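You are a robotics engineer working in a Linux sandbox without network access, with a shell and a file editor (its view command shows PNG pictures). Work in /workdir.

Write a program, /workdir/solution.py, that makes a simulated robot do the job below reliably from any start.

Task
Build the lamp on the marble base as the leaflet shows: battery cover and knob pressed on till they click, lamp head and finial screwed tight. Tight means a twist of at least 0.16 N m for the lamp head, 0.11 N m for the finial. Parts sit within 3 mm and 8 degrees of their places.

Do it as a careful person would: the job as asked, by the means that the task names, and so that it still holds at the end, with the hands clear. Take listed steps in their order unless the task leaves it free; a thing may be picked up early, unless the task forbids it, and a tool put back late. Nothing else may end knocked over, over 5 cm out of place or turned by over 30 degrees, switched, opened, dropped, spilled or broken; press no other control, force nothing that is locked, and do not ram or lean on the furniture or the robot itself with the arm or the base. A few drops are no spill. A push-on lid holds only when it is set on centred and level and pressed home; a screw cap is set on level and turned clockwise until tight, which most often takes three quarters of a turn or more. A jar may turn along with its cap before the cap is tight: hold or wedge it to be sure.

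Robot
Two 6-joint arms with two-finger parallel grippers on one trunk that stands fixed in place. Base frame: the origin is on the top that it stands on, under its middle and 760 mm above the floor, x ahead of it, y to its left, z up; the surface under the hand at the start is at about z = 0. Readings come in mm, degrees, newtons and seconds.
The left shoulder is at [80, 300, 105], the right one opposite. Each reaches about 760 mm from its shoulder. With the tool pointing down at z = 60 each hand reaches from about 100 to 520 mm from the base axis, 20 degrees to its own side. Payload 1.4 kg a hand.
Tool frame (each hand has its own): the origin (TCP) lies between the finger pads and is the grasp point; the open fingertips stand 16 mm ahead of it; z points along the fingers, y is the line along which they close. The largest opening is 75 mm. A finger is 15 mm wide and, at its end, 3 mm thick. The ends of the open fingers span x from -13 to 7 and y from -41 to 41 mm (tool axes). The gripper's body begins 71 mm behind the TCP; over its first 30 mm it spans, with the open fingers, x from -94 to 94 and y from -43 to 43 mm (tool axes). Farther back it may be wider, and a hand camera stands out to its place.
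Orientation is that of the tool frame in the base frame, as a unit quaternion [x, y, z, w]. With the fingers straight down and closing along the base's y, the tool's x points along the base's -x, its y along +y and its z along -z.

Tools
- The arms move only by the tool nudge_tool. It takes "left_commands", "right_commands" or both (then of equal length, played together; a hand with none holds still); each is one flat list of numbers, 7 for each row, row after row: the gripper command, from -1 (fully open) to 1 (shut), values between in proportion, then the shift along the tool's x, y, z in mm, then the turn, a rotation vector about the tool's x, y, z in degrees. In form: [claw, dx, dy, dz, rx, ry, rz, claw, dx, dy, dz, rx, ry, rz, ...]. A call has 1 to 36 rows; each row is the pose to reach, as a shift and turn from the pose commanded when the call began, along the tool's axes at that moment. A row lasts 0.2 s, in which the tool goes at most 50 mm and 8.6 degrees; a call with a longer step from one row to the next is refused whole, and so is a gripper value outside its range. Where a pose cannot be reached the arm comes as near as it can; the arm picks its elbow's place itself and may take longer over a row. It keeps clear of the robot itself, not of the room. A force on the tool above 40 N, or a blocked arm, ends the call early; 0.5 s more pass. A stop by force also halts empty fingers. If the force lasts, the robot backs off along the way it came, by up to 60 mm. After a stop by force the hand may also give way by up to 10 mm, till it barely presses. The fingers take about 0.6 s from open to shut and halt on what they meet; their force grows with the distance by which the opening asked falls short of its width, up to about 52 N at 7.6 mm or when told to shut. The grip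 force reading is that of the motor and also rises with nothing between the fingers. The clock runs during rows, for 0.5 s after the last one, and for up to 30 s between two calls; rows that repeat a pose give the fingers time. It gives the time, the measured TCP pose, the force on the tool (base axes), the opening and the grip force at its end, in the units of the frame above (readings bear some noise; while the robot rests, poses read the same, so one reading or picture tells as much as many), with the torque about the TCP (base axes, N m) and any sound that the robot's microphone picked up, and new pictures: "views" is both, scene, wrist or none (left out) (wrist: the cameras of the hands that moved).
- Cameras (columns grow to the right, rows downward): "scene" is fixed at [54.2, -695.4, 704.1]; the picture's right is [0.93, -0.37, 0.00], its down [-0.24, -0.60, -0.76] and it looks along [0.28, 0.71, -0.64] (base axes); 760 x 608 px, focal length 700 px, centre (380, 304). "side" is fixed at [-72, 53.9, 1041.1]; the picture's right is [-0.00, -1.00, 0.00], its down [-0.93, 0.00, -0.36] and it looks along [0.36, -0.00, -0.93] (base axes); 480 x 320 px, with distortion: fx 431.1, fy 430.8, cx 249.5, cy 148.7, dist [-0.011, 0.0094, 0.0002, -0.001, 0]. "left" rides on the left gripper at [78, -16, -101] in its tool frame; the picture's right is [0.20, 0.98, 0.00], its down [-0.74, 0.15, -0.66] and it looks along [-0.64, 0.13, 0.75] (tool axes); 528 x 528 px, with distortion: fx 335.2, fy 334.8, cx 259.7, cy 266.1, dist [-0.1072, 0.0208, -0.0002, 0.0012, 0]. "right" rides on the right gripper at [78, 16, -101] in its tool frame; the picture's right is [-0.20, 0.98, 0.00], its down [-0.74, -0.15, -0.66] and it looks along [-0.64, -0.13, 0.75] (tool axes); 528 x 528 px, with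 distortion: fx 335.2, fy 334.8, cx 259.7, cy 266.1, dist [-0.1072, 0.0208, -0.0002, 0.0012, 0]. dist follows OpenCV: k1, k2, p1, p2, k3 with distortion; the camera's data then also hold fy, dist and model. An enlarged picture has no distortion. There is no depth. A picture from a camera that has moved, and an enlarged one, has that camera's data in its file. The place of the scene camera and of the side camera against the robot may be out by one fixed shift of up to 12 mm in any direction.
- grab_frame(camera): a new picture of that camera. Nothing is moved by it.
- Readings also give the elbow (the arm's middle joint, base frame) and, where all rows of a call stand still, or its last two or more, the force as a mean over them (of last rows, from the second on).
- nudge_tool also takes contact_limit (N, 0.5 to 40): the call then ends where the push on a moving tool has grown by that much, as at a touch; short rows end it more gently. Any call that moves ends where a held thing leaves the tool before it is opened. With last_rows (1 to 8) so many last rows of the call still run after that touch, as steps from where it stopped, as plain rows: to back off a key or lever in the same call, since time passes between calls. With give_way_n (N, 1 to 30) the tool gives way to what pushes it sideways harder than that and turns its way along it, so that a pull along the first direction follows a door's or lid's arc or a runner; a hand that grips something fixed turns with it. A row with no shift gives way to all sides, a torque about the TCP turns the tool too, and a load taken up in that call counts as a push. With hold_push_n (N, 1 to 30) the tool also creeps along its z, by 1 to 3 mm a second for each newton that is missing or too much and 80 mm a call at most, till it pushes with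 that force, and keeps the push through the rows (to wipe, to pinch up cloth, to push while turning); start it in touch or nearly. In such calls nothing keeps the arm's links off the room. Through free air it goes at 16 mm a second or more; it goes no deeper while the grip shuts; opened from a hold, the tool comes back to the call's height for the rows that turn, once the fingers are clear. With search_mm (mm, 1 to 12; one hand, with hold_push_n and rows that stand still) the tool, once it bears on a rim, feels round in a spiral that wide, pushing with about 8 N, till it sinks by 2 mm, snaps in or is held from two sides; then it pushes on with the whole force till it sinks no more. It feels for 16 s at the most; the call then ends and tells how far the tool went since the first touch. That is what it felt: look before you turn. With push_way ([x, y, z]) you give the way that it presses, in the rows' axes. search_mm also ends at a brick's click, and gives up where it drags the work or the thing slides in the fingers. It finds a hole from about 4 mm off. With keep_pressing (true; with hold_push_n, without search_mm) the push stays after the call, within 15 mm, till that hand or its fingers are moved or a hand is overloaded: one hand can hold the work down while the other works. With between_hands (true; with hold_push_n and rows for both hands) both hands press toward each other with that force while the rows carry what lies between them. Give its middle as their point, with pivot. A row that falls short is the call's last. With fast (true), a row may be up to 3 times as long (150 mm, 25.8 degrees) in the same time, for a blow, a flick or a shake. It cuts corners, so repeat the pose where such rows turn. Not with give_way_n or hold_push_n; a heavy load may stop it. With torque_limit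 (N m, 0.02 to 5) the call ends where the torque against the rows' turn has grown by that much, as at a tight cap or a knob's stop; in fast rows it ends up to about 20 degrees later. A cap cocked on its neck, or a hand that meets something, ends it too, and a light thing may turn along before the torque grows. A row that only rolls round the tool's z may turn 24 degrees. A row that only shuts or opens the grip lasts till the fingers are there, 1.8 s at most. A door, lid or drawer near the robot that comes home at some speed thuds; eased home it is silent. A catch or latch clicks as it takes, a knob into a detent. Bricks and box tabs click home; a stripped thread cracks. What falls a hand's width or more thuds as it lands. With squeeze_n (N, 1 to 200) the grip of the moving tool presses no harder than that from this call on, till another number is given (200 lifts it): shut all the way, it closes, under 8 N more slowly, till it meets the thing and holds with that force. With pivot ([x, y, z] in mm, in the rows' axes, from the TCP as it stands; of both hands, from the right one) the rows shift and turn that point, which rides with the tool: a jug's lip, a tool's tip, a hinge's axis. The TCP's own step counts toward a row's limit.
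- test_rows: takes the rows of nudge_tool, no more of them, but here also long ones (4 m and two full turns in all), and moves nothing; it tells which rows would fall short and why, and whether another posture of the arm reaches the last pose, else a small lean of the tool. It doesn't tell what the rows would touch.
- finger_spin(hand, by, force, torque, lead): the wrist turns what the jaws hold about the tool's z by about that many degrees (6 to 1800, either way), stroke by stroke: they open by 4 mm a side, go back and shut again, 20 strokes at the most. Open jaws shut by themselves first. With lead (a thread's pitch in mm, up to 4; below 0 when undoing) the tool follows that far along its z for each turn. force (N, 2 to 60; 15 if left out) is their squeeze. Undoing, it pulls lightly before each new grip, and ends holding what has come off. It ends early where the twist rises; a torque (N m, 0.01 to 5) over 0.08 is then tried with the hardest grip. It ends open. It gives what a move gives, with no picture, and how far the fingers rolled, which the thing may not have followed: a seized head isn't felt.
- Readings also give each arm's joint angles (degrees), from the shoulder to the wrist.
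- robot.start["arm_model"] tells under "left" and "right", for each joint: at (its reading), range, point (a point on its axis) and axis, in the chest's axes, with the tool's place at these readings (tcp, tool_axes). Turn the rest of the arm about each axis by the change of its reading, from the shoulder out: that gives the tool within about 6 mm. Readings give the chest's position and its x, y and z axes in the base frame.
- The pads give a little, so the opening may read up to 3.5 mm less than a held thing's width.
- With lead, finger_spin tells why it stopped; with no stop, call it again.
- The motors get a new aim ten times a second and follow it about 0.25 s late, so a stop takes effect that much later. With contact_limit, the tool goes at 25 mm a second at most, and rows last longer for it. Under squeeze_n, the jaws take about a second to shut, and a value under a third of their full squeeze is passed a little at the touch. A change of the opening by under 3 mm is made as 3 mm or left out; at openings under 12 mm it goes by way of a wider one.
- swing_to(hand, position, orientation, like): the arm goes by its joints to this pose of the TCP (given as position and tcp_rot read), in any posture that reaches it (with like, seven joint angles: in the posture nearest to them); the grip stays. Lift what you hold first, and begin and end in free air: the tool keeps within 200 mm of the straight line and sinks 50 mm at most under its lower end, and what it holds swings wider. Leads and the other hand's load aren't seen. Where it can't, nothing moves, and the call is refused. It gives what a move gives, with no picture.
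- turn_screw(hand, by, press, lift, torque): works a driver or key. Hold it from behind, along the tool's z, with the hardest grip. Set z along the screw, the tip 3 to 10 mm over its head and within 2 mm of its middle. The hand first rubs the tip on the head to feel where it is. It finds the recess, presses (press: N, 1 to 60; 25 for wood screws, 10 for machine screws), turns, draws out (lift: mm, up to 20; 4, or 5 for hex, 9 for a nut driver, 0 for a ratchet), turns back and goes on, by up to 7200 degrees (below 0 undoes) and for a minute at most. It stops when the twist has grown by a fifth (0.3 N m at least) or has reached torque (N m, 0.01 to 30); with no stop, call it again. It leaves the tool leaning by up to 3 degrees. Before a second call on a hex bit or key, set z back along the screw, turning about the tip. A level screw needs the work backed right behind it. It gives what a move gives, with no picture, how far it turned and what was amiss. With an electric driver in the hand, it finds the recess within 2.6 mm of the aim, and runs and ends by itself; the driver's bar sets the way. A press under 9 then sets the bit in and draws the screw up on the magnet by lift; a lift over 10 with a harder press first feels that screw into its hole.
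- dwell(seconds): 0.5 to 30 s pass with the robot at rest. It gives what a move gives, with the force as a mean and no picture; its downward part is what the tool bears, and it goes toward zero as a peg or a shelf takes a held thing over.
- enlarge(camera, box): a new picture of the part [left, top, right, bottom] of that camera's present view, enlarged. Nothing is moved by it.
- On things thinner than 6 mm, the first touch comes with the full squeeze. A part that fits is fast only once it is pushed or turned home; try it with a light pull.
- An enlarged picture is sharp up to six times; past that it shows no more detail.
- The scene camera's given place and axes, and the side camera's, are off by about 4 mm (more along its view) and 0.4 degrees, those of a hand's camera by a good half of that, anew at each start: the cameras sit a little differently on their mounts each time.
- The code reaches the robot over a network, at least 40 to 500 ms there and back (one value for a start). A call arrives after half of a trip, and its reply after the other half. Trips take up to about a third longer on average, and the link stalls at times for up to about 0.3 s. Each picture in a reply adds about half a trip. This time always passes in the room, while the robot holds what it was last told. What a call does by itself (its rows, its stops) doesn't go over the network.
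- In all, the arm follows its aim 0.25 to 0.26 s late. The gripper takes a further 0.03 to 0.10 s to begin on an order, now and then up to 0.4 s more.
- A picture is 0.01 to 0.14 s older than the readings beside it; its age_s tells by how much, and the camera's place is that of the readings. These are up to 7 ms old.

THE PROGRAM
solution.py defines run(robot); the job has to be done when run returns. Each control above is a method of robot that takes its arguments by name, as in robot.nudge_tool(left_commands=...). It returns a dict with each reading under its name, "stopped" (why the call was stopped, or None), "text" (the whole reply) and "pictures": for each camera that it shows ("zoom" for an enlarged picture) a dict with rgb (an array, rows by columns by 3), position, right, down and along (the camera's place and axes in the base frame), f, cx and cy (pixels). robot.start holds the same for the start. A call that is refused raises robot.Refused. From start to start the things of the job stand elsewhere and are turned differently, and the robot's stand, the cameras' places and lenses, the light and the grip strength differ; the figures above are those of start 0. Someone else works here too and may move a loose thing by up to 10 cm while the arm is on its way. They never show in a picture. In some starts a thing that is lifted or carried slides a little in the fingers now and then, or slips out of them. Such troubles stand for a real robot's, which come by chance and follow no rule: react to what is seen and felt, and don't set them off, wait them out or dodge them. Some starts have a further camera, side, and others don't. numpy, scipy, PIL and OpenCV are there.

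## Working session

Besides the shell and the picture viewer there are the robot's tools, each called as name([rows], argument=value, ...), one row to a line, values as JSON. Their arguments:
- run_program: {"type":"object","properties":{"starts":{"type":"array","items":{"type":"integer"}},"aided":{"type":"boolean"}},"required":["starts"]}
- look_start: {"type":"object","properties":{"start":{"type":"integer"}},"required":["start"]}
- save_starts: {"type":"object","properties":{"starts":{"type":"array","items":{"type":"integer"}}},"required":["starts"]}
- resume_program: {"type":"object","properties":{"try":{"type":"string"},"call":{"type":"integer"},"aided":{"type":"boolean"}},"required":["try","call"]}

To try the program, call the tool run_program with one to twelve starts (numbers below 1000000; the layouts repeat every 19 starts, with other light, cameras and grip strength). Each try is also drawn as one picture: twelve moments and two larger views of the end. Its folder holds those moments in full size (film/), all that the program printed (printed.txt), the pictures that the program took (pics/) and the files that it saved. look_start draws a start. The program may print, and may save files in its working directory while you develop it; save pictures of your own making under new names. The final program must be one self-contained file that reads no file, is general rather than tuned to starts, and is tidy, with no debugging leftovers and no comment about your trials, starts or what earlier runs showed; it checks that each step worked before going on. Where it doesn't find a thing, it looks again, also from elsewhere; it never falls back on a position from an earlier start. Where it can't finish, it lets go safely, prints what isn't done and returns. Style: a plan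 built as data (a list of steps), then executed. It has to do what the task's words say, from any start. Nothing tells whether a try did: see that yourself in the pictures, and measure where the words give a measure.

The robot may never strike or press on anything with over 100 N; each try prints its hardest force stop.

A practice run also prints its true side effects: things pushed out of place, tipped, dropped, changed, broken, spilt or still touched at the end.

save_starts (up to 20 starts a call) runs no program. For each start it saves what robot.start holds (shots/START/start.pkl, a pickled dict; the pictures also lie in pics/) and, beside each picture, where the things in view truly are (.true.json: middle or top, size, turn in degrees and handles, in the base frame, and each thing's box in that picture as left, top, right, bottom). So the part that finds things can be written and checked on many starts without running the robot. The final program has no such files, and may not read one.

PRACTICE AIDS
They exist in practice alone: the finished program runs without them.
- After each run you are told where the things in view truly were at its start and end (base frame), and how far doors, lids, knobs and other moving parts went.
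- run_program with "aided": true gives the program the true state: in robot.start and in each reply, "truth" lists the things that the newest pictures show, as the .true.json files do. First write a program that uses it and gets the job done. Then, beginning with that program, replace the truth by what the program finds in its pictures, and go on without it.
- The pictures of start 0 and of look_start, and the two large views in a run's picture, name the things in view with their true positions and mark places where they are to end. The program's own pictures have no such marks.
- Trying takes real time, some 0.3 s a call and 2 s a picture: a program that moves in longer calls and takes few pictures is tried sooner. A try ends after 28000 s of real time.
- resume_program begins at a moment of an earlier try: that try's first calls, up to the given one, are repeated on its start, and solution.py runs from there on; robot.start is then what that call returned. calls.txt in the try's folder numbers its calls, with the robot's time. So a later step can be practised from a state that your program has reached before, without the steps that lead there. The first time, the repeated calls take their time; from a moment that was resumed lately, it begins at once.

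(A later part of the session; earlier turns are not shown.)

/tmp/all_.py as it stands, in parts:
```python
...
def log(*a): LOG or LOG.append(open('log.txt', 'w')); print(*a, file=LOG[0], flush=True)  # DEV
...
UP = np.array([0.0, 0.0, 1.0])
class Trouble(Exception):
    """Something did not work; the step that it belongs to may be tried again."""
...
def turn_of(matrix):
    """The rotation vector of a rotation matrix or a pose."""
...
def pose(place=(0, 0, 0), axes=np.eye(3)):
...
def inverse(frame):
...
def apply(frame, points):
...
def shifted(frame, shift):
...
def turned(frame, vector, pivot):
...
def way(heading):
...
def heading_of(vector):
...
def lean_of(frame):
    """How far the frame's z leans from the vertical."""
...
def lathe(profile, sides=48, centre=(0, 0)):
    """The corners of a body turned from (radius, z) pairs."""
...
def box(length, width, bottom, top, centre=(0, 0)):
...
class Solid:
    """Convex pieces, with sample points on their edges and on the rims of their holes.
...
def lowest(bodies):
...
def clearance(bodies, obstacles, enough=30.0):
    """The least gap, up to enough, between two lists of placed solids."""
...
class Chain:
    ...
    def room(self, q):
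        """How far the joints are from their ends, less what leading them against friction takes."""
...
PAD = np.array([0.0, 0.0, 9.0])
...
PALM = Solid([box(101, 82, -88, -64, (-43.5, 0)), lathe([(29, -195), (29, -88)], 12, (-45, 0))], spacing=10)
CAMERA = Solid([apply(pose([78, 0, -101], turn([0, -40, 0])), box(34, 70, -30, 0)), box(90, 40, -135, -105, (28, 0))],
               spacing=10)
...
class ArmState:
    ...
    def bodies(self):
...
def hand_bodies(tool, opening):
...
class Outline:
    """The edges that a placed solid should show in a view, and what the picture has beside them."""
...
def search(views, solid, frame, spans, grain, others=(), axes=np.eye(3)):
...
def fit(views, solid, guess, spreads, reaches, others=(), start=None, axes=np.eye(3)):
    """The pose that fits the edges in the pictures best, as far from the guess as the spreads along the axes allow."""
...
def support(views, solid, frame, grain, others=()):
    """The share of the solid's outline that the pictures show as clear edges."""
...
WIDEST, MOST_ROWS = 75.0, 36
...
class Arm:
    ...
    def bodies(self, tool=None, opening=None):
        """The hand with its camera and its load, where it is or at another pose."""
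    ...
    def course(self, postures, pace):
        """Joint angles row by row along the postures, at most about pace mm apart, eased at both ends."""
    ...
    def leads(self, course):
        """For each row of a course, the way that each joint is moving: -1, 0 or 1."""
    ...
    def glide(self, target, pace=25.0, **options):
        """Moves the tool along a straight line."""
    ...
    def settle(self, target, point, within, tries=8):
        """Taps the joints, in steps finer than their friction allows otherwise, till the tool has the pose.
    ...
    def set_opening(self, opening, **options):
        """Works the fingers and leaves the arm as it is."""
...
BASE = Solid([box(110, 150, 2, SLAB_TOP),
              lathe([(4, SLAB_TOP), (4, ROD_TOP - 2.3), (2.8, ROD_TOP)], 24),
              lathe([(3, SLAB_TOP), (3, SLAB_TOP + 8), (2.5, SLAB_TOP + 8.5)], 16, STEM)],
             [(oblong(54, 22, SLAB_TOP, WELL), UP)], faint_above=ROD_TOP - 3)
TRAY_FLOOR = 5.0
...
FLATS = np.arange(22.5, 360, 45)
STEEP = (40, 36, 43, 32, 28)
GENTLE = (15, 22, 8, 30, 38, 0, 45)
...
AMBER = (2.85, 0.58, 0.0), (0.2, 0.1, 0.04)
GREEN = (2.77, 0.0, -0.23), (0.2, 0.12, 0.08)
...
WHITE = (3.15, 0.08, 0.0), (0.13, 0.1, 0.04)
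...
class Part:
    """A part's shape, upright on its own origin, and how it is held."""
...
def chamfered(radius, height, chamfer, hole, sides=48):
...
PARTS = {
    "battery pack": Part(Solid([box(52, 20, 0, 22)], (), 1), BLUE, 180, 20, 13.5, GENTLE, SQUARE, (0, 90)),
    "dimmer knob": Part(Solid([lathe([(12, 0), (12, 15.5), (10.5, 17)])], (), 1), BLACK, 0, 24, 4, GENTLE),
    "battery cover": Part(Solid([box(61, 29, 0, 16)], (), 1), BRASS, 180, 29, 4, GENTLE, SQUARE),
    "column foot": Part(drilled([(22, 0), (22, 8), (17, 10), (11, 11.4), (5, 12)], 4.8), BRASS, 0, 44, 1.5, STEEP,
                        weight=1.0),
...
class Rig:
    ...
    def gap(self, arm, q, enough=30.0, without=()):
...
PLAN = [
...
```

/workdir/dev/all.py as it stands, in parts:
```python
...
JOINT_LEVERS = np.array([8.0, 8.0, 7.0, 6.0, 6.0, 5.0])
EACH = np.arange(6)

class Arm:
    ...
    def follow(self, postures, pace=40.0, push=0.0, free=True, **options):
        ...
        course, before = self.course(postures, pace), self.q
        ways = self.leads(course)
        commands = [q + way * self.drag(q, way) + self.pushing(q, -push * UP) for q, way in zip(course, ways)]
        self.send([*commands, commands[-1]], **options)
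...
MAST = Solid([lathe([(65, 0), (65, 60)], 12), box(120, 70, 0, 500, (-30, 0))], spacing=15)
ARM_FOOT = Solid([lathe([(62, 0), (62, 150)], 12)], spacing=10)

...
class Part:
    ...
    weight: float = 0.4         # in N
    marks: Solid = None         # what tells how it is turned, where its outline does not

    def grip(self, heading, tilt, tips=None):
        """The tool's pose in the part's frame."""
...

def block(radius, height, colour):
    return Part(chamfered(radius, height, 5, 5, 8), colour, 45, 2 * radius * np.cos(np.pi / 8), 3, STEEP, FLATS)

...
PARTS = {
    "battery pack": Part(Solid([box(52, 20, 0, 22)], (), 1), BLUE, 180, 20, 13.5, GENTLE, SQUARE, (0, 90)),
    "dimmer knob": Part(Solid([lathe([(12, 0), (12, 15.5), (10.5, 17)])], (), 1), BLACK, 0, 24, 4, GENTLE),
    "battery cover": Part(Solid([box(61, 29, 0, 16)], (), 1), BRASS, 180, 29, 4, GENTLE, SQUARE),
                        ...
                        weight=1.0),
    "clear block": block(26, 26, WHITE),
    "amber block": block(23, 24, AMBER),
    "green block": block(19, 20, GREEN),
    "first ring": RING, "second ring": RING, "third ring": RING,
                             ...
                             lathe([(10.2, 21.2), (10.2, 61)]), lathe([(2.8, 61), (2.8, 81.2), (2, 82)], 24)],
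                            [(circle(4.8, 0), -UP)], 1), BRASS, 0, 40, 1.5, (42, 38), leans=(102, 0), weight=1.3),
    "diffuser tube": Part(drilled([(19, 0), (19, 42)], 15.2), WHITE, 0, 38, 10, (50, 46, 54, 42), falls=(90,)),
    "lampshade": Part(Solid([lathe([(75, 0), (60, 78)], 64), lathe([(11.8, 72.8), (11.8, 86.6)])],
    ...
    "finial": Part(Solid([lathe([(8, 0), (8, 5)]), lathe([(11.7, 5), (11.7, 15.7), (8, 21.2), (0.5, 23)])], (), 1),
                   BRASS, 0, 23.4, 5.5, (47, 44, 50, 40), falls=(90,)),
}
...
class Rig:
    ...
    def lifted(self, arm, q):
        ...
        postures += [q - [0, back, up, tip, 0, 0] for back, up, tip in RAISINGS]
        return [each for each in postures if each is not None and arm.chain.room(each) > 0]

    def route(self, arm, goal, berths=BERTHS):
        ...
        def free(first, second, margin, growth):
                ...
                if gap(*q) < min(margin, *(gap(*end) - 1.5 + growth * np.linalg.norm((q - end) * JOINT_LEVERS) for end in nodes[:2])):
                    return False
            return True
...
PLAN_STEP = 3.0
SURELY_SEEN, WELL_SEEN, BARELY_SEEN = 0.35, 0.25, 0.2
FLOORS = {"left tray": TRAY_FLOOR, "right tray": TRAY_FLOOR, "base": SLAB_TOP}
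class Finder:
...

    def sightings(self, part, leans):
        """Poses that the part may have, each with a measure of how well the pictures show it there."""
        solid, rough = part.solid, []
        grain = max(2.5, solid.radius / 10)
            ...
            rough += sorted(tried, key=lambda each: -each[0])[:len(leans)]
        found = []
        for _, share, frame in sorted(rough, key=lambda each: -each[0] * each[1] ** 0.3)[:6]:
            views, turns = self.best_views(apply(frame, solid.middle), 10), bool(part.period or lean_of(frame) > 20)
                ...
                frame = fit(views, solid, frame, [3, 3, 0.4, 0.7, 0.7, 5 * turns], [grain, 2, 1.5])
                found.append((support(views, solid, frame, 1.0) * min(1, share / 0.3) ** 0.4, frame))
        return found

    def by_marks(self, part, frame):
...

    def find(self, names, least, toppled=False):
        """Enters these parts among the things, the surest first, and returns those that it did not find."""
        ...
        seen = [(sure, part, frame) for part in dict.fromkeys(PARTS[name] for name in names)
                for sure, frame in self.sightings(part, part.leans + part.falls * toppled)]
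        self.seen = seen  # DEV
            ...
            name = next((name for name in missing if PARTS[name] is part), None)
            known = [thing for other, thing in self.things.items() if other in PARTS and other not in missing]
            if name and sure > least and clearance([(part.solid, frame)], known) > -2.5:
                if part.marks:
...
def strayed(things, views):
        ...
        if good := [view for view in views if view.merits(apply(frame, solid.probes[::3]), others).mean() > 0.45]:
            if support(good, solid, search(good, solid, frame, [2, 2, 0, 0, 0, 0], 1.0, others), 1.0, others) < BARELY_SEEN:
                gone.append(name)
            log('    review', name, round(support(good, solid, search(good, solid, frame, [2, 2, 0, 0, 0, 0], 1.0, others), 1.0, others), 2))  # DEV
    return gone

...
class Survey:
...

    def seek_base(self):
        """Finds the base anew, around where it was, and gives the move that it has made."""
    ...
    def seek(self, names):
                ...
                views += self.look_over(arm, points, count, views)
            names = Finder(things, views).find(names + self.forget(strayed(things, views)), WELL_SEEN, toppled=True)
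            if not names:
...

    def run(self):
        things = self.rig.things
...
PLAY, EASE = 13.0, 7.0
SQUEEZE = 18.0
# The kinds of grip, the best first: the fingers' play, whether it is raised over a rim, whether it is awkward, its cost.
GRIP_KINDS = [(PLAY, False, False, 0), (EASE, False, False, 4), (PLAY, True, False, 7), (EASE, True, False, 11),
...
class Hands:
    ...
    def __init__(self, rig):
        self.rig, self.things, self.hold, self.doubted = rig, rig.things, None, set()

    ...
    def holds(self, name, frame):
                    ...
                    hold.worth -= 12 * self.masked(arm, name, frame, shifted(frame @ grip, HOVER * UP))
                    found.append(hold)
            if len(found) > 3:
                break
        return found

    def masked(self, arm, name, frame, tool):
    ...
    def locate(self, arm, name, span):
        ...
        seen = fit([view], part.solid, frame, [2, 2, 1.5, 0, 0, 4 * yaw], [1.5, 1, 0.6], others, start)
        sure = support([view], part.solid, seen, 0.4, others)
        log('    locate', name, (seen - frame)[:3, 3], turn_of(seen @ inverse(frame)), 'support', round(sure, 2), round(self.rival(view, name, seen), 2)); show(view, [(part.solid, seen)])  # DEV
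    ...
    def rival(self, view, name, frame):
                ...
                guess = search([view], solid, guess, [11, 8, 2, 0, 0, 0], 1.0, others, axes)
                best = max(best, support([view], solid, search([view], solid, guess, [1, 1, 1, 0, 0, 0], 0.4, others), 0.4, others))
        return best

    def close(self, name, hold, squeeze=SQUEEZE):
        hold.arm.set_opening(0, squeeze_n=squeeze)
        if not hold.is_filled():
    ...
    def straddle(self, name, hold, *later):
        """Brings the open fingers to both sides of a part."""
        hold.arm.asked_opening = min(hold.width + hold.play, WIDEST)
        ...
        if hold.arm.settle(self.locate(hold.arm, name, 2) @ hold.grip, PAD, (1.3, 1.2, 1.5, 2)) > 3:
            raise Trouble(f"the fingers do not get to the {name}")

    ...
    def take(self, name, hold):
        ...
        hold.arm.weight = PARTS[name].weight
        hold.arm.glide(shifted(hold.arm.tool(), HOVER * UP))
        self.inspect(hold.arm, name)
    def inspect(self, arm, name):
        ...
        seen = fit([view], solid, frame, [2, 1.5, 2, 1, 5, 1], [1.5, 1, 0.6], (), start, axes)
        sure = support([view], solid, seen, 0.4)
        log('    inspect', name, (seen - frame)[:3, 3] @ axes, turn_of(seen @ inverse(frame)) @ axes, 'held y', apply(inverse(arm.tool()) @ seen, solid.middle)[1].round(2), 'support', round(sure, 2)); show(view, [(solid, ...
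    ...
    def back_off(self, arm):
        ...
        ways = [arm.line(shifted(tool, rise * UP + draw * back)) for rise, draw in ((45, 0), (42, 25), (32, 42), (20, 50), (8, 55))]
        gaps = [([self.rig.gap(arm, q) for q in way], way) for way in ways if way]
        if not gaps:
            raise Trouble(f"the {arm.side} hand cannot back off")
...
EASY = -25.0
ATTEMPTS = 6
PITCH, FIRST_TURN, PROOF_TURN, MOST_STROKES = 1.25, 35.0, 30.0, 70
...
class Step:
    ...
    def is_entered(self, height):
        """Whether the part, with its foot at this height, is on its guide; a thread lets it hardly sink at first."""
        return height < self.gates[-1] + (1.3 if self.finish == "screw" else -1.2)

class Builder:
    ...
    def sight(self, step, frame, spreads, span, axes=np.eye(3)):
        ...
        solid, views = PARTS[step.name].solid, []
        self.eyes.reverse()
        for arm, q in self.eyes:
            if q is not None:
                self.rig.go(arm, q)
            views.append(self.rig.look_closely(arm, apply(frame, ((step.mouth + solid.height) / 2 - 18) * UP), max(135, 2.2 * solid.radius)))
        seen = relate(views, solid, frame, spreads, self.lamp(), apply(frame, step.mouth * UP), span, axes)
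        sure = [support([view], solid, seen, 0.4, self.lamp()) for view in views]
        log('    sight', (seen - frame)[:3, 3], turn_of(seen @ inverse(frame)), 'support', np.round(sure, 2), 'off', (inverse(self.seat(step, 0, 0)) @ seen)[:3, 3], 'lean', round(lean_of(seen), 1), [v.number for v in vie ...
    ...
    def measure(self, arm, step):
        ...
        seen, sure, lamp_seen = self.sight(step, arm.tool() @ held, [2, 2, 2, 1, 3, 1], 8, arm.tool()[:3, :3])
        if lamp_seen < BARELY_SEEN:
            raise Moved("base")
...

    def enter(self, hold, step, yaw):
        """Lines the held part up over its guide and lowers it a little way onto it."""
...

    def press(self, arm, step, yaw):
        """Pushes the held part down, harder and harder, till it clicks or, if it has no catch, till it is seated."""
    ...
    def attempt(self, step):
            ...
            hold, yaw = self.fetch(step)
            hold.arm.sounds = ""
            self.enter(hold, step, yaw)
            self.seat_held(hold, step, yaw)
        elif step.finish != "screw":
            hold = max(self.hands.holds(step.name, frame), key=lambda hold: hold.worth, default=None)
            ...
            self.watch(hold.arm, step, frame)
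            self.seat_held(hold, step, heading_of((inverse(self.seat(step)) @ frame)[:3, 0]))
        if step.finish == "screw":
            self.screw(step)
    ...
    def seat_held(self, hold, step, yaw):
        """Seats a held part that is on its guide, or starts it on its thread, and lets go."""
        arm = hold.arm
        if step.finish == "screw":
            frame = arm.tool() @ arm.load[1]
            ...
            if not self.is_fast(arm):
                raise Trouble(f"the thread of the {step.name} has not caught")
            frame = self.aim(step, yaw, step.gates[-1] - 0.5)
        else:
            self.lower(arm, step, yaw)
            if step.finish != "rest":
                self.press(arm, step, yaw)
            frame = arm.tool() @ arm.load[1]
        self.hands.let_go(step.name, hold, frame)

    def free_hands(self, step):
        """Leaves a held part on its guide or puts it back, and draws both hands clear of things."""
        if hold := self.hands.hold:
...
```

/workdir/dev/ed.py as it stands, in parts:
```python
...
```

```bash
cd /workdir/dev; cat > t47.py <<'E'
from ckl import *
R=[r for r in pickle.load(open('/workdir/runs/025_start5/tests.pkl','rb')) if 'joint 6' not in r[3]['text']]
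ok=np.array(['every row' in r[3]['text'] for r in R]);b=ckload('023_start138',step=14);a=b.rig.arms['left'];f=b.things['left foot'][1][:3,3]
def pts(bodies):return np.vstack([apply(F,s.probes) for s,F in bodies])-f
P=[(pts(hand_bodies(r[2],75)),pts([(CAMERA,r[2])])) for r in R]
def d(p,r,cx,h,L,W,H):
    return min(np.maximum(np.hypot(p[:,0]-cx,p[:,1])-r,p[:,2]-h).min(),np.max([np.abs(p[:,0])-L,np.abs(p[:,1])-W,p[:,2]-H],0).min())
rng=np.random.default_rng(0);x=np.array([75,0,150,55,110,35.]);best=1e9
def cost(x):
    bad=np.array([min(d(h,*x)-.8,d(c,*x)-4)<0 for h,c in P]);return (bad&ok).sum()+5*(~bad&~ok).sum(),(bad&ok).sum(),(~bad&~ok).sum()
for k in range(1500):
    y=x+rng.normal(size=6)*[3,3,8,4,4,4]*(rng.random(6)<.5);c=cost(y)
    if c[0]<=best:best,x,cc=c[0],y,c
print(x,cc,ok.sum(),(~ok).sum())
print('hand only ok',np.sort([d(h,*x) for (h,c),o in zip(P,ok) if o])[:20].round());print('cam ok',np.sort([d(c,*x) for (h,c),o in zip(P,ok) if o])[:30].round())
E
python3 t47.py | ./sq.sh
```

```text
[71.29 1.47 141.11 46.09 104.88 59.86] (np.int64(38), np.int64(38), np.int64(0)) 164 94
hand only ok [-8. -6. -4. -2. -2. -1. 1. 1. 1. 2. 3. 3. 4. 4. 4. 4. 5. 5. 5. 5.]
cam ok [-20. -19. -19. -18. -17. -17. -12. -11. -10. -9. -8. -7. -7. -7. -7. -6. -5. -5. -5. -5. -3. -3. -3. -3. -2. -1. 1. 1. 2. 2.]
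```

```bash
cd /workdir/dev; cp -r src src_023; cat > p_.py <<'E'
from ed import sub
sub('45','EACH = np.arange(6)','SLOWNESS = np.array([0.0, 0.0, 0.0, 0.5, 0.5, 0.5])     # in rows: how much later than the others a joint follows\nEACH = np.arange(6)',
'''        ways = self.leads(course)
''','''        ways, ahead = self.leads(course), course + SLOWNESS * np.diff(course, axis=0, append=course[-1:])
''','for q, way in zip(course, ways)]','for q, way in zip(ahead, ways)]')
sub('50','ARM_FOOT = Solid([lathe([(62, 0), (62, 150)], 12)], spacing=10)','ARM_FOOT = Solid([lathe([(73, 0), (73, 145)], 16), box(92, 210, 0, 60)], spacing=10)')
sub('52','''    marks: Solid = None ''','''    squeeze: float = 26.0       # the grip, in N, that it is carried with
    faintness: float = 1.0      # how much less than other parts it stands out in pictures
    marks: Solid = None ''',
'''    def grip(self, heading''','''    def shown(self, views, frame, grain, others=()):
        """How well the pictures show the part at a pose."""
        return self.faintness * support(views, self.solid, frame, grain, others)

    def grip(self, heading''',
'''def block(radius, height, colour):
    return Part(chamfered(radius, height, 5, 5, 8), colour, 45, 2 * radius * np.cos(np.pi / 8), 3, STEEP, FLATS)''',
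'''def block(radius, height, colour, faintness):
    return Part(chamfered(radius, height, 5, 5, 8), colour, 45, 2 * radius * np.cos(np.pi / 8), 3, STEEP, FLATS,
                faintness=faintness)''',
'block(26, 26, WHITE)','block(26, 26, WHITE, 1.6)','block(23, 24, AMBER)','block(23, 24, AMBER, 1.1)','block(19, 20, GREEN)','block(19, 20, GREEN, 1.25)',
'BLUE, 180, 20, 13.5,','BLUE, 180, 20, 14.8,','BLACK, 0, 24, 4, GENTLE),','BLACK, 0, 24, 4, GENTLE,\n                        faintness=1.25),',
'leans=(102, 0), weight=1.3),','leans=(102, 0), weight=1.3,\n                      faintness=1.15),',
'(50, 46, 54, 42), falls=(90,)),','(50, 46, 54, 42), falls=(90,),\n                          squeeze=18),',
'(47, 44, 50, 40), falls=(90,)),','(47, 44, 50, 40), falls=(90,), faintness=1.1),')
sub('58','= 0.35, 0.25, 0.2','= 0.42, 0.3, 0.2',
'def sightings(self, part, leans):','def sightings(self, part, fallen):',
'solid, rough = part.solid, []','solid, leans, rough = part.solid, part.leans + part.falls * fallen, []',
'''                found.append((support(views, solid, frame, 1.0) * min(1, share / 0.3) ** 0.4, frame))
        return found
''','''                if fallen and part.shown(views, frame, 1.0) < 1.2 * SURELY_SEEN:
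                    frame = self.propped(views, part, frame)
                found.append((part.shown(views, frame, 1.0) * min(1, share / 0.3) ** 0.4, frame))
        return found

    @staticmethod
    def propped(views, part, frame):
        """The pose, near a level one, that the pictures show best if the part may lie with one side on something."""
        solid, frames = part.solid, [frame]
        for heading in range(0, 360, 60):
            start = turned(frame, 14 * way(heading + 90), frame[:3, 3] + 0.8 * solid.radius * way(heading))
            with contextlib.suppress(Trouble):
                start = search(views, solid, start, [4, 4, 3, 0, 0, 0], 1.5)
                frames.append(fit(views, solid, start, [3, 3, 3, 10, 10, 5], [2.5, 2, 1.5]))
        frames = [each for each in frames if lowest([(solid, each)]) > lowest([(solid, frame)]) - TRAY_FLOOR - 1]
        return max(frames, key=lambda each: part.shown(views, each, 1.0) + 0.1 * (each is frame))
''',
'def find(self, names, least, toppled=False):','def find(self, names, least, fallen=False):',
'self.sightings(part, part.leans + part.falls * toppled)','self.sightings(part, fallen)',
'''            known = [thing for other, thing in self.things.items() if other in PARTS and other not in missing]
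            if name and sure > least and clearance([(part.solid, frame)], known) > -2.5:''',
'''            if name and sure > least and clearance([(part.solid, frame)], hiders(self.things, name)) > -2.5:''',
'''            if support(good, solid, search(good, solid, frame, [2, 2, 0, 0, 0, 0], 1.0, others), 1.0, others) < BARELY_SEEN:
                gone.append(name)
            log('    review', name, round(support(good, solid, search(good, solid, frame, [2, 2, 0, 0, 0, 0], 1.0, others), 1.0, others), 2))  # DEV
''','''            frame = search(good, solid, frame, [2, 2, 0, 0, 0, 0], 1.0, others)
            log('    review', name, round(PARTS[name].shown(good, frame, 1.0, others), 2))  # DEV
            if PARTS[name].shown(good, frame, 1.0, others) < BARELY_SEEN:
                gone.append(name)
''')
sub('60',('            names = Finder(things, views).find(names + self','    def run(self):'),'''            names = Finder(things, views).find(names + self.forget(strayed(things, views)), SURELY_SEEN, fallen=True)
            if not names:
                return
        Finder(things, views).find(names, WELL_SEEN, fallen=True)
        self.forget(names)

''',
'    def seek_base(self):','''    def has_base_moved(self):
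        """Whether the hands' cameras ought to show the base where it is thought to be, and do not."""
        frame, others = self.rig.things["base"][1], hiders(self.rig.things, "base")
        others += [arm.bodies()[-1] for arm in self.rig.arms.values()]
        views = [view for view in map(self.rig.look, self.rig.arms.values())
                 if Outline(view, BASE, frame, others).lengths.sum() > 200]
        log('    base shown', [round(support([view], BASE, frame, 2.5, others), 2) for view in views])  # DEV
        return max((support([view], BASE, frame, 2.5, others) for view in views), default=1) < BARELY_SEEN

    def seek_base(self):''')
sub('70','SQUEEZE = 18.0\n','',
'self.rig, self.things, self.hold, self.doubted = rig, rig.things, None, set()','self.rig, self.things, self.hold = rig, rig.things, None\n        self.doubted, self.tried = set(), []',
'''        found = []
        for play''','''        found, fresh = [], 0
        for play''',
'''                    found.append(hold)
            if len(found) > 3:
                break
        return found
''','''                    hold.worth -= 15 * self.tries(frame @ grip)
                    fresh += not self.tries(frame @ grip)
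                    found.append(hold)
            if fresh > 3:
                break
        return found

    def tries(self, tool):
        """How often a hand has gone for a part in about this pose before."""
        return sum(np.linalg.norm(apply(tool, PAD) - apply(other, PAD)) < 12 and np.linalg.norm(turn_of(tool @ inverse(other))) < 25
                   for other in self.tried)
''',
'sure = support([view], part.solid, seen, 0.4, others)','sure = part.shown([view], seen, 0.4, others)',
'''                best = max(best, support([view], solid, search([view], solid, guess, [1, 1, 1, 0, 0, 0], 0.4, others), 0.4, others))''',
'''                guess = search([view], solid, guess, [1, 1, 1, 0, 0, 0], 0.4, others)
                best = max(best, PARTS[name].shown([view], guess, 0.4, others))''',
'''squeeze=SQUEEZE):
        hold.arm.set_opening(0, squeeze_n=squeeze)''','''squeeze=None):
        hold.arm.set_opening(0, squeeze_n=squeeze or PARTS[name].squeeze)''',
('        """Brings the open fingers to both sides','            raise Trouble(f"the fingers do not get'),'''        """Brings the fingers, as wide open as the room allows, to both sides of a part."""
        arm, frame = hold.arm, self.things[name][1]
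        play = next((play for play in (24, 18) if self.worth(name, hold, frame, play=play + 10) > -np.inf), hold.play)
        arm.asked_opening = min(hold.width + play, WIDEST)
        self.rig.reach(arm, shifted(frame @ hold.grip, HOVER * UP), frame @ hold.grip, *later)
        self.review(arm, name)
        self.tried.append(frame @ hold.grip)
        tool = self.locate(arm, name, 7) @ hold.grip
        arm.settle(shifted(tool, HOVER * UP), PAD, (max(1.5, play / 2 - 5), 9, 3, 4), 3)
        arm.glide(shifted(tool, 1.5 * UP), 15)
        log('    landed', play, (apply(inverse(tool) @ arm.tool(), PAD) - PAD)[1].round(1))  # DEV
        if arm.settle(self.locate(arm, name, 2) @ hold.grip, PAD, (1.3, 1.2, 1.5, 2)) > 3:
''',
'hold.arm.glide(shifted(hold.arm.tool(), HOVER * UP))','hold.arm.glide(shifted(hold.arm.tool(), HOVER * UP), 20)',
'sure = support([view], solid, seen, 0.4)','sure = PARTS[name].shown([view], seen, 0.4)',
'''        gaps = [([self.rig.gap(arm, q) for q in way], way) for way in ways if way]
''','''        ways = [way for way in ways if way] or [np.linspace(arm.q, q, 6)[1:] for q in self.rig.lifted(arm, arm.q)]
        gaps = [([self.rig.gap(arm, q) for q in way], way) for way in ways]
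''')
sub('55','''        return [each for each in postures if each is not None and arm.chain.room(each) > 0]''',
'''        return [np.clip(each, *(arm.chain.limits + [3, -3]).T) for each in postures if each is not None and arm.chain.room(each) > -3]''')
sub('80','''        return height < self.gates[-1] + (1.3 if self.finish == "screw" else -1.2)''',
'''        return height < self.gates[-1] - {"rest": 2.2, "screw": -1.3}.get(self.finish, 1.2)''',
'''        self.eyes.reverse()
''','''        low, high = min(0, step.gates[-1] - frame[2, 3]) + step.mouth - 42, solid.height + 5
        self.eyes.reverse()
''',
'apply(frame, ((step.mouth + solid.height) / 2 - 18) * UP), max(135, 2.2 * solid.radius)))','apply(frame, (low + high) / 2 * UP), max(135, high - low, 2.2 * solid.radius)))',
'sure = [support([view], solid, seen, 0.4, self.lamp()) for view in views]','sure = [PARTS[step.name].shown([view], seen, 0.4, self.lamp()) for view in views]',
'if lamp_seen < BARELY_SEEN:','if lamp_seen < BARELY_SEEN and self.survey.has_base_moved():',
('    def enter(self, hold, step, yaw):','    def press('),'''    def present(self, arm, step, yaw):
        """Carries the held part to a little over its guide, with the other hand watching."""
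        self.rig.reach(arm, self.aim(step, yaw, step.gates[0] + APPROACH) @ inverse(arm.load[1]))
        if step.mouth:
            arm.glide(self.aim(step, yaw, step.gates[-1] + APPROACH) @ inverse(arm.load[1]), 15)
        self.watch(arm, step, self.aim(step, yaw, step.gates[-1] + GAP))
        self.measure(arm, step)
        arm.glide(self.aim(step, yaw, step.gates[-1] + GAP) @ inverse(arm.load[1]), 15)

    def enter(self, arm, step, yaw):
        """Lines the held part up with its guide and eases it a little way on; tells whether it has gone on straight."""
        gate, over = (self.aim(step, yaw, step.gates[-1] + gap) for gap in (0, GAP))
        for _ in range(3):
            self.bring(arm, step, over)
            if np.linalg.norm(apply(inverse(over) @ self.measure(arm, step), step.mouth * UP)[:2]) < 1.0:
                break
        self.bring(arm, step, over)
        for depth in (-2, 0.5, 3, 5.5):
            self.bring(arm, step, shifted(gate, -depth * UP), 0.7, 1.5, 4 if depth < 1 else 2)
        seen = self.measure(arm, step)
        return self.is_on(step, seen) and lean_of(seen) < 3.8

    def lower(self, arm, step, yaw):
        """Lowers the part till it is seated or the palm comes near the rod, and gives how far it stays short of that."""
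        goal = self.aim(step, yaw, step.seat[2]) @ inverse(arm.load[1])
        while clearance([(PALM, goal), (CAMERA, goal)], self.things.values()) < 4 and goal[2, 3] < arm.tool()[2, 3]:
            goal = shifted(goal, 2 * UP)
        arm.glide(goal, 12, free=False)
        log('    lowered', (inverse(self.seat(step)) @ arm.tool() @ arm.load[1])[:3, 3], 'wanted', (inverse(self.seat(step)) @ goal @ arm.load[1])[:3, 3])  # DEV
        return (arm.tool() - goal)[2, 3]

''',
('            hold.arm.sounds = ""','        elif step.finish != "screw":'),'''            self.present(hold.arm, step, yaw)
            for _ in range(ENTRIES):
                if self.enter(hold.arm, step, yaw) and self.seat_held(hold, step, yaw):
                    break
                log('    AGAIN')  # DEV
                hold.arm.glide(self.aim(step, yaw, step.gates[-1] + GAP + 2) @ inverse(hold.arm.load[1]), 12, free=False)
            else:
                raise Trouble(f"the {step.name} does not go on")
''',
'''            self.seat_held(hold, step, heading_of((inverse(self.seat(step)) @ frame)[:3, 0]))
''','''            if not self.seat_held(hold, step, heading_of((inverse(self.seat(step)) @ frame)[:3, 0])):
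                raise Trouble(f"the {step.name} is stuck")
''',
'ATTEMPTS = 6','ATTEMPTS, ENTRIES = 6, 4',
'and lets go."""\n        arm = hold.arm\n','and lets go; tells whether it could."""\n        arm, arm.sounds = hold.arm, ""\n',
'''                raise Trouble(f"the thread of the {step.name} has not caught")''','                return False',
'''            self.lower(arm, step, yaw)
            if step.finish != "rest":
                self.press(arm, step, yaw)
''','''            short = self.lower(arm, step, yaw)
            if step.finish != "rest":
                self.press(arm, step, yaw)
            elif short > 6:
                return False
''',
'''        self.hands.let_go(step.name, hold, frame)

''','''        self.hands.let_go(step.name, hold, frame)
        return True

''')
E
python3 p_.py && python3 build.py full && python3 undef.py; cat t36.py; grep -h "heard" ../runs/02[03]*/log.txt | sed "s/.*heard', //" | sort | uniq -c;  grep -h -A3 "'heard', 'snap" ../runs/02[03]*/log.txt | grep -E "^ +(press|lowered|tap)" | awk '{print $1,$2}' | sort | uniq -c
```

```text
2217 lines
undefined restore CK
unused restore
unused __len__
unused __getattr__
unused base64
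unused restore
from t16 import *
o=sum((pickle.load(open(f'/tmp/mc{i}.pkl','rb')) for i in (1,2)),[])
cases=[e for e in o if e[4]==0]
rg=np.random.default_rng(1)
for k in (0,4,9):
    T=offline(k)[0].things
    for n in ('diffuser tube','finial','second ring'):
        f=PARTS[n].resting(T[n][1][:3,3],rg.uniform(0,360),90);cases.append((k,n,f,[0,heading_of(f[:3,2])],0))
for k,name,f,m,_ in cases[int(sys.argv[1])::2]:
    rig,s=offline(k);b=Builder(rig,s);T=b.things;t0=time.time()
    for step in PLAN:
        if step.name==name:break
        T[step.name]=PARTS[step.name].solid,b.seat(step)
    T[name]=PARTS[name].solid,f;known={};out=''
    for _ in range(3):
        w=b.best_way(step,T[name][1],known)[0];r=b.best_relay(step,known) if w<EASY else [-np.inf];out+=' way %.0f relay %.0f'%(w,r[0])
        if r[0]<=w:break
        T[name]=PARTS[name].solid,r[3]
    print(name[:7],'(%d,%d)'%tuple(m[:2]),len(b.hands.holds(name,f)),out.replace(' relay -inf',''),'%.0fs'%(time.time()-t0),flush=True)
     34 'snap')]
      2 press 14
     30 press 24
      1 press 34
      1 tap [
```

```bash
cd /workdir/dev; cat > p_.py <<'E'
from ed import sub
sub('80','arm, arm.sounds = hold.arm, ""','arm = hold.arm',
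'''for gap in (0, GAP))
''','''for gap in (0, GAP))
        arm.sounds = arm.partner.sounds = ""
''',
'return self.is_on(step, seen) and lean_of(seen) < 3.8','return self.is_on(step, seen) and (lean_of(seen) < 3.8 or "snap" in arm.sounds)',
'if "snap" in arm.sounds or step.finish == "push" and self.height(step, self.measure(arm, step)) < 1.2:\n                return',
'''if step.finish == "click" and "snap" in arm.sounds + arm.partner.sounds:
                return
            if step.finish == "push" and self.height(step, self.measure(arm, step)) < 0.6 + force / 25:
                return''')
E
python3 p_.py; cat > t48.py <<'E'
from ckl import *
import sys
for run in sorted(d.split('/')[-1] for d in glob.glob('/workdir/runs/02[03]_*'))[int(sys.argv[1])::2]:
    b=ckload(run,step=0);T=b.things;out=run[-3:]
    for step in PLAN:
        known={};name=step.name
        if name in T:
          for _ in range(3):
            w=b.best_way(step,T[name][1],known)[0];r=b.best_relay(step,known) if w<(EASY if _==0 else -1e9) else [-np.inf]
            if r[0]<=w:out+=' %.0f'%-w;break
            out+=' r%.0f'%-r[0];T[name]=PARTS[name].solid,r[3]
        T[name]=PARTS[name].solid,b.seat(step)
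    print(out,flush=True)
E
(python3 t48.py 0 > /tmp/o0 2>&1 & python3 t48.py 1 > /tmp/o1 2>&1; wait); cat /tmp/o0 /tmp/o1
```

```text
114 14 12 16 10 11 10 11 17 10 17 9 13 11 10 17
116 r86 r25 15 12 16 11 11 21 10 17 11 9 10 17 10 10 14
118 18 18 18 9 11 10 10 11 9 10 10 r20 15 13 10 16
130 17 13 18 20 10 10 10 9 13 13 10 13 12 10 16
139 14 12 16 9 11 10 10 11 10 10 20 r20 15 10 10 15
142 16 12 23 12 11 12 10 10 11 13 23 14 11 10 14
144 14 12 17 9 10 15 17 9 11 10 9 13 11 10 14
146 18 15 17 9 8 8 9 9 8 10 9 13 11 11 16
148 15 15 18 17 13 10 13 10 10 10 9 16 12 10 21
151 14 12 16 13 11 9 11 13 11 11 10 13 12 10 15
115 14 13 16 12 12 10 11 10 13 11 11 14 12 10 15
117 18 17 16 11 10 9 11 10 11 10 22 13 11 10 14
122 17 14 19 10 12 10 10 19 9 11 9 18 11 10 15
138 17 15 18 11 10 11 9 9 9 9 10 r20 15 12 10 26
140 14 13 16 18 11 11 11 11 11 12 11 r20 14 11 10 14
143 18 14 17 19 10 10 10 10 10 9 10 13 12 10 17
145 22 13 17 10 10 10 9 10 14 12 10 13 11 10 15
147 18 14 18 9 9 9 10 10 9 16 11 r19 14 12 11 18
150 14 12 17 9 11 9 10 10 9 11 9 15 11 10 14
```

```bash
cd /workdir/dev && wc src/* && cat build.py
```

```text
Calibration priors fixed (stand pitch -1 etc.): dev/cal/K.pkl = (errors, things) for layout K; good to 0.5mm, scale +0.4%.
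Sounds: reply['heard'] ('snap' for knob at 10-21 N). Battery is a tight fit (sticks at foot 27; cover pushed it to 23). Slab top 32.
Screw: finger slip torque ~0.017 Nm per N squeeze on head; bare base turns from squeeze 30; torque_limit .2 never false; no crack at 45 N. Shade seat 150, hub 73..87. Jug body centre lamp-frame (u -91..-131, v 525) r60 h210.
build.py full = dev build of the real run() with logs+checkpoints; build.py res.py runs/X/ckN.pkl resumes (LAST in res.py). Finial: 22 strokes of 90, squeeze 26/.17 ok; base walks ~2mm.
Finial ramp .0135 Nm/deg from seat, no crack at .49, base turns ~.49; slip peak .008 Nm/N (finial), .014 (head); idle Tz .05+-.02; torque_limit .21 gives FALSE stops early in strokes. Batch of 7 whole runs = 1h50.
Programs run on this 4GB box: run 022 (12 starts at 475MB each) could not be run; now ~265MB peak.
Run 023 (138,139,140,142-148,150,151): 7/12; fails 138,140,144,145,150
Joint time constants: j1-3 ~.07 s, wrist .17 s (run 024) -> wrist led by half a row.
   113    457   3897 src/00_head.py
   104    639   5618 src/10_solids.py
    98    573   4682 src/20_chain.py
    37    210   1555 src/25_hand.py
    79    443   4058 src/30_view.py
   165   1229   9685 src/35_fit.py
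    69    407   3543 src/40_calib.py
   232   1485  12902 src/45_arm.py
    28    246   1769 src/50_models.py
   113    868   6304 src/52_parts.py
   156   1099   8611 src/55_rig.py
   145   1034   8414 src/58_finder.py
   216   1364  12486 src/60_survey.py
   175   1206   9554 src/70_hands.py
   454   2843  24871 src/80_lamp.py
  2184  14103 117949 total
import glob,sys,re,base64,zlib,pickle
"""python3 dev/build.py [final | exp.py [checkpoint.pkl]]; without a checkpoint the 19 stored surveys are embedded"""
src=''.join(open(f).read() for f in sorted(glob.glob('/workdir/dev/src/*.py')))
arg=sys.argv[1] if len(sys.argv)>1 else ''
if arg=='final':
    src=''.join(l for l in src.splitlines(True) if not l.rstrip().endswith('# DEV'))
elif arg=='full':
    src+='\n\n'+open('/workdir/dev/harness.py').read()
elif arg:
    src+='\n\n'+open('/workdir/dev/harness.py').read()+open('/workdir/dev/'+arg).read()
    if len(sys.argv)>2:raw=open(sys.argv[2],'rb').read();c=pickle.loads(zlib.decompress(raw));print('calls',c['calls'],'step',c['step'])
    else:
        L=[];ld=lambda f:pickle.load(open(f,'rb'))
        for k in range(19):
            st=ld('/workdir/runs/'+('009' if k in(0,2,13) else '010' if k<10 else '011')+f'_start{k}/start.pkl');T=ld(f'/workdir/dev/cal/found{k}.pkl')
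            T.setdefault('lampshade',dict(ld('/workdir/dev/cal/parts.pkl')[k])['lampshade'])
            L.append(dict(key=st['left_position']+st['right_position'],errors=ld(f'/workdir/dev/cal/{k}.pkl')[0],things=T,step=0,layout=k))
        raw=zlib.compress(pickle.dumps(L))
    src+='\nCK = pickle.loads(zlib.decompress(base64.b64decode(%r)))\n'%base64.b64encode(raw).decode()
compile(src,'solution.py','exec');open('/workdir/solution.py','w').write(src);print(len(src.splitlines()),'lines')
```

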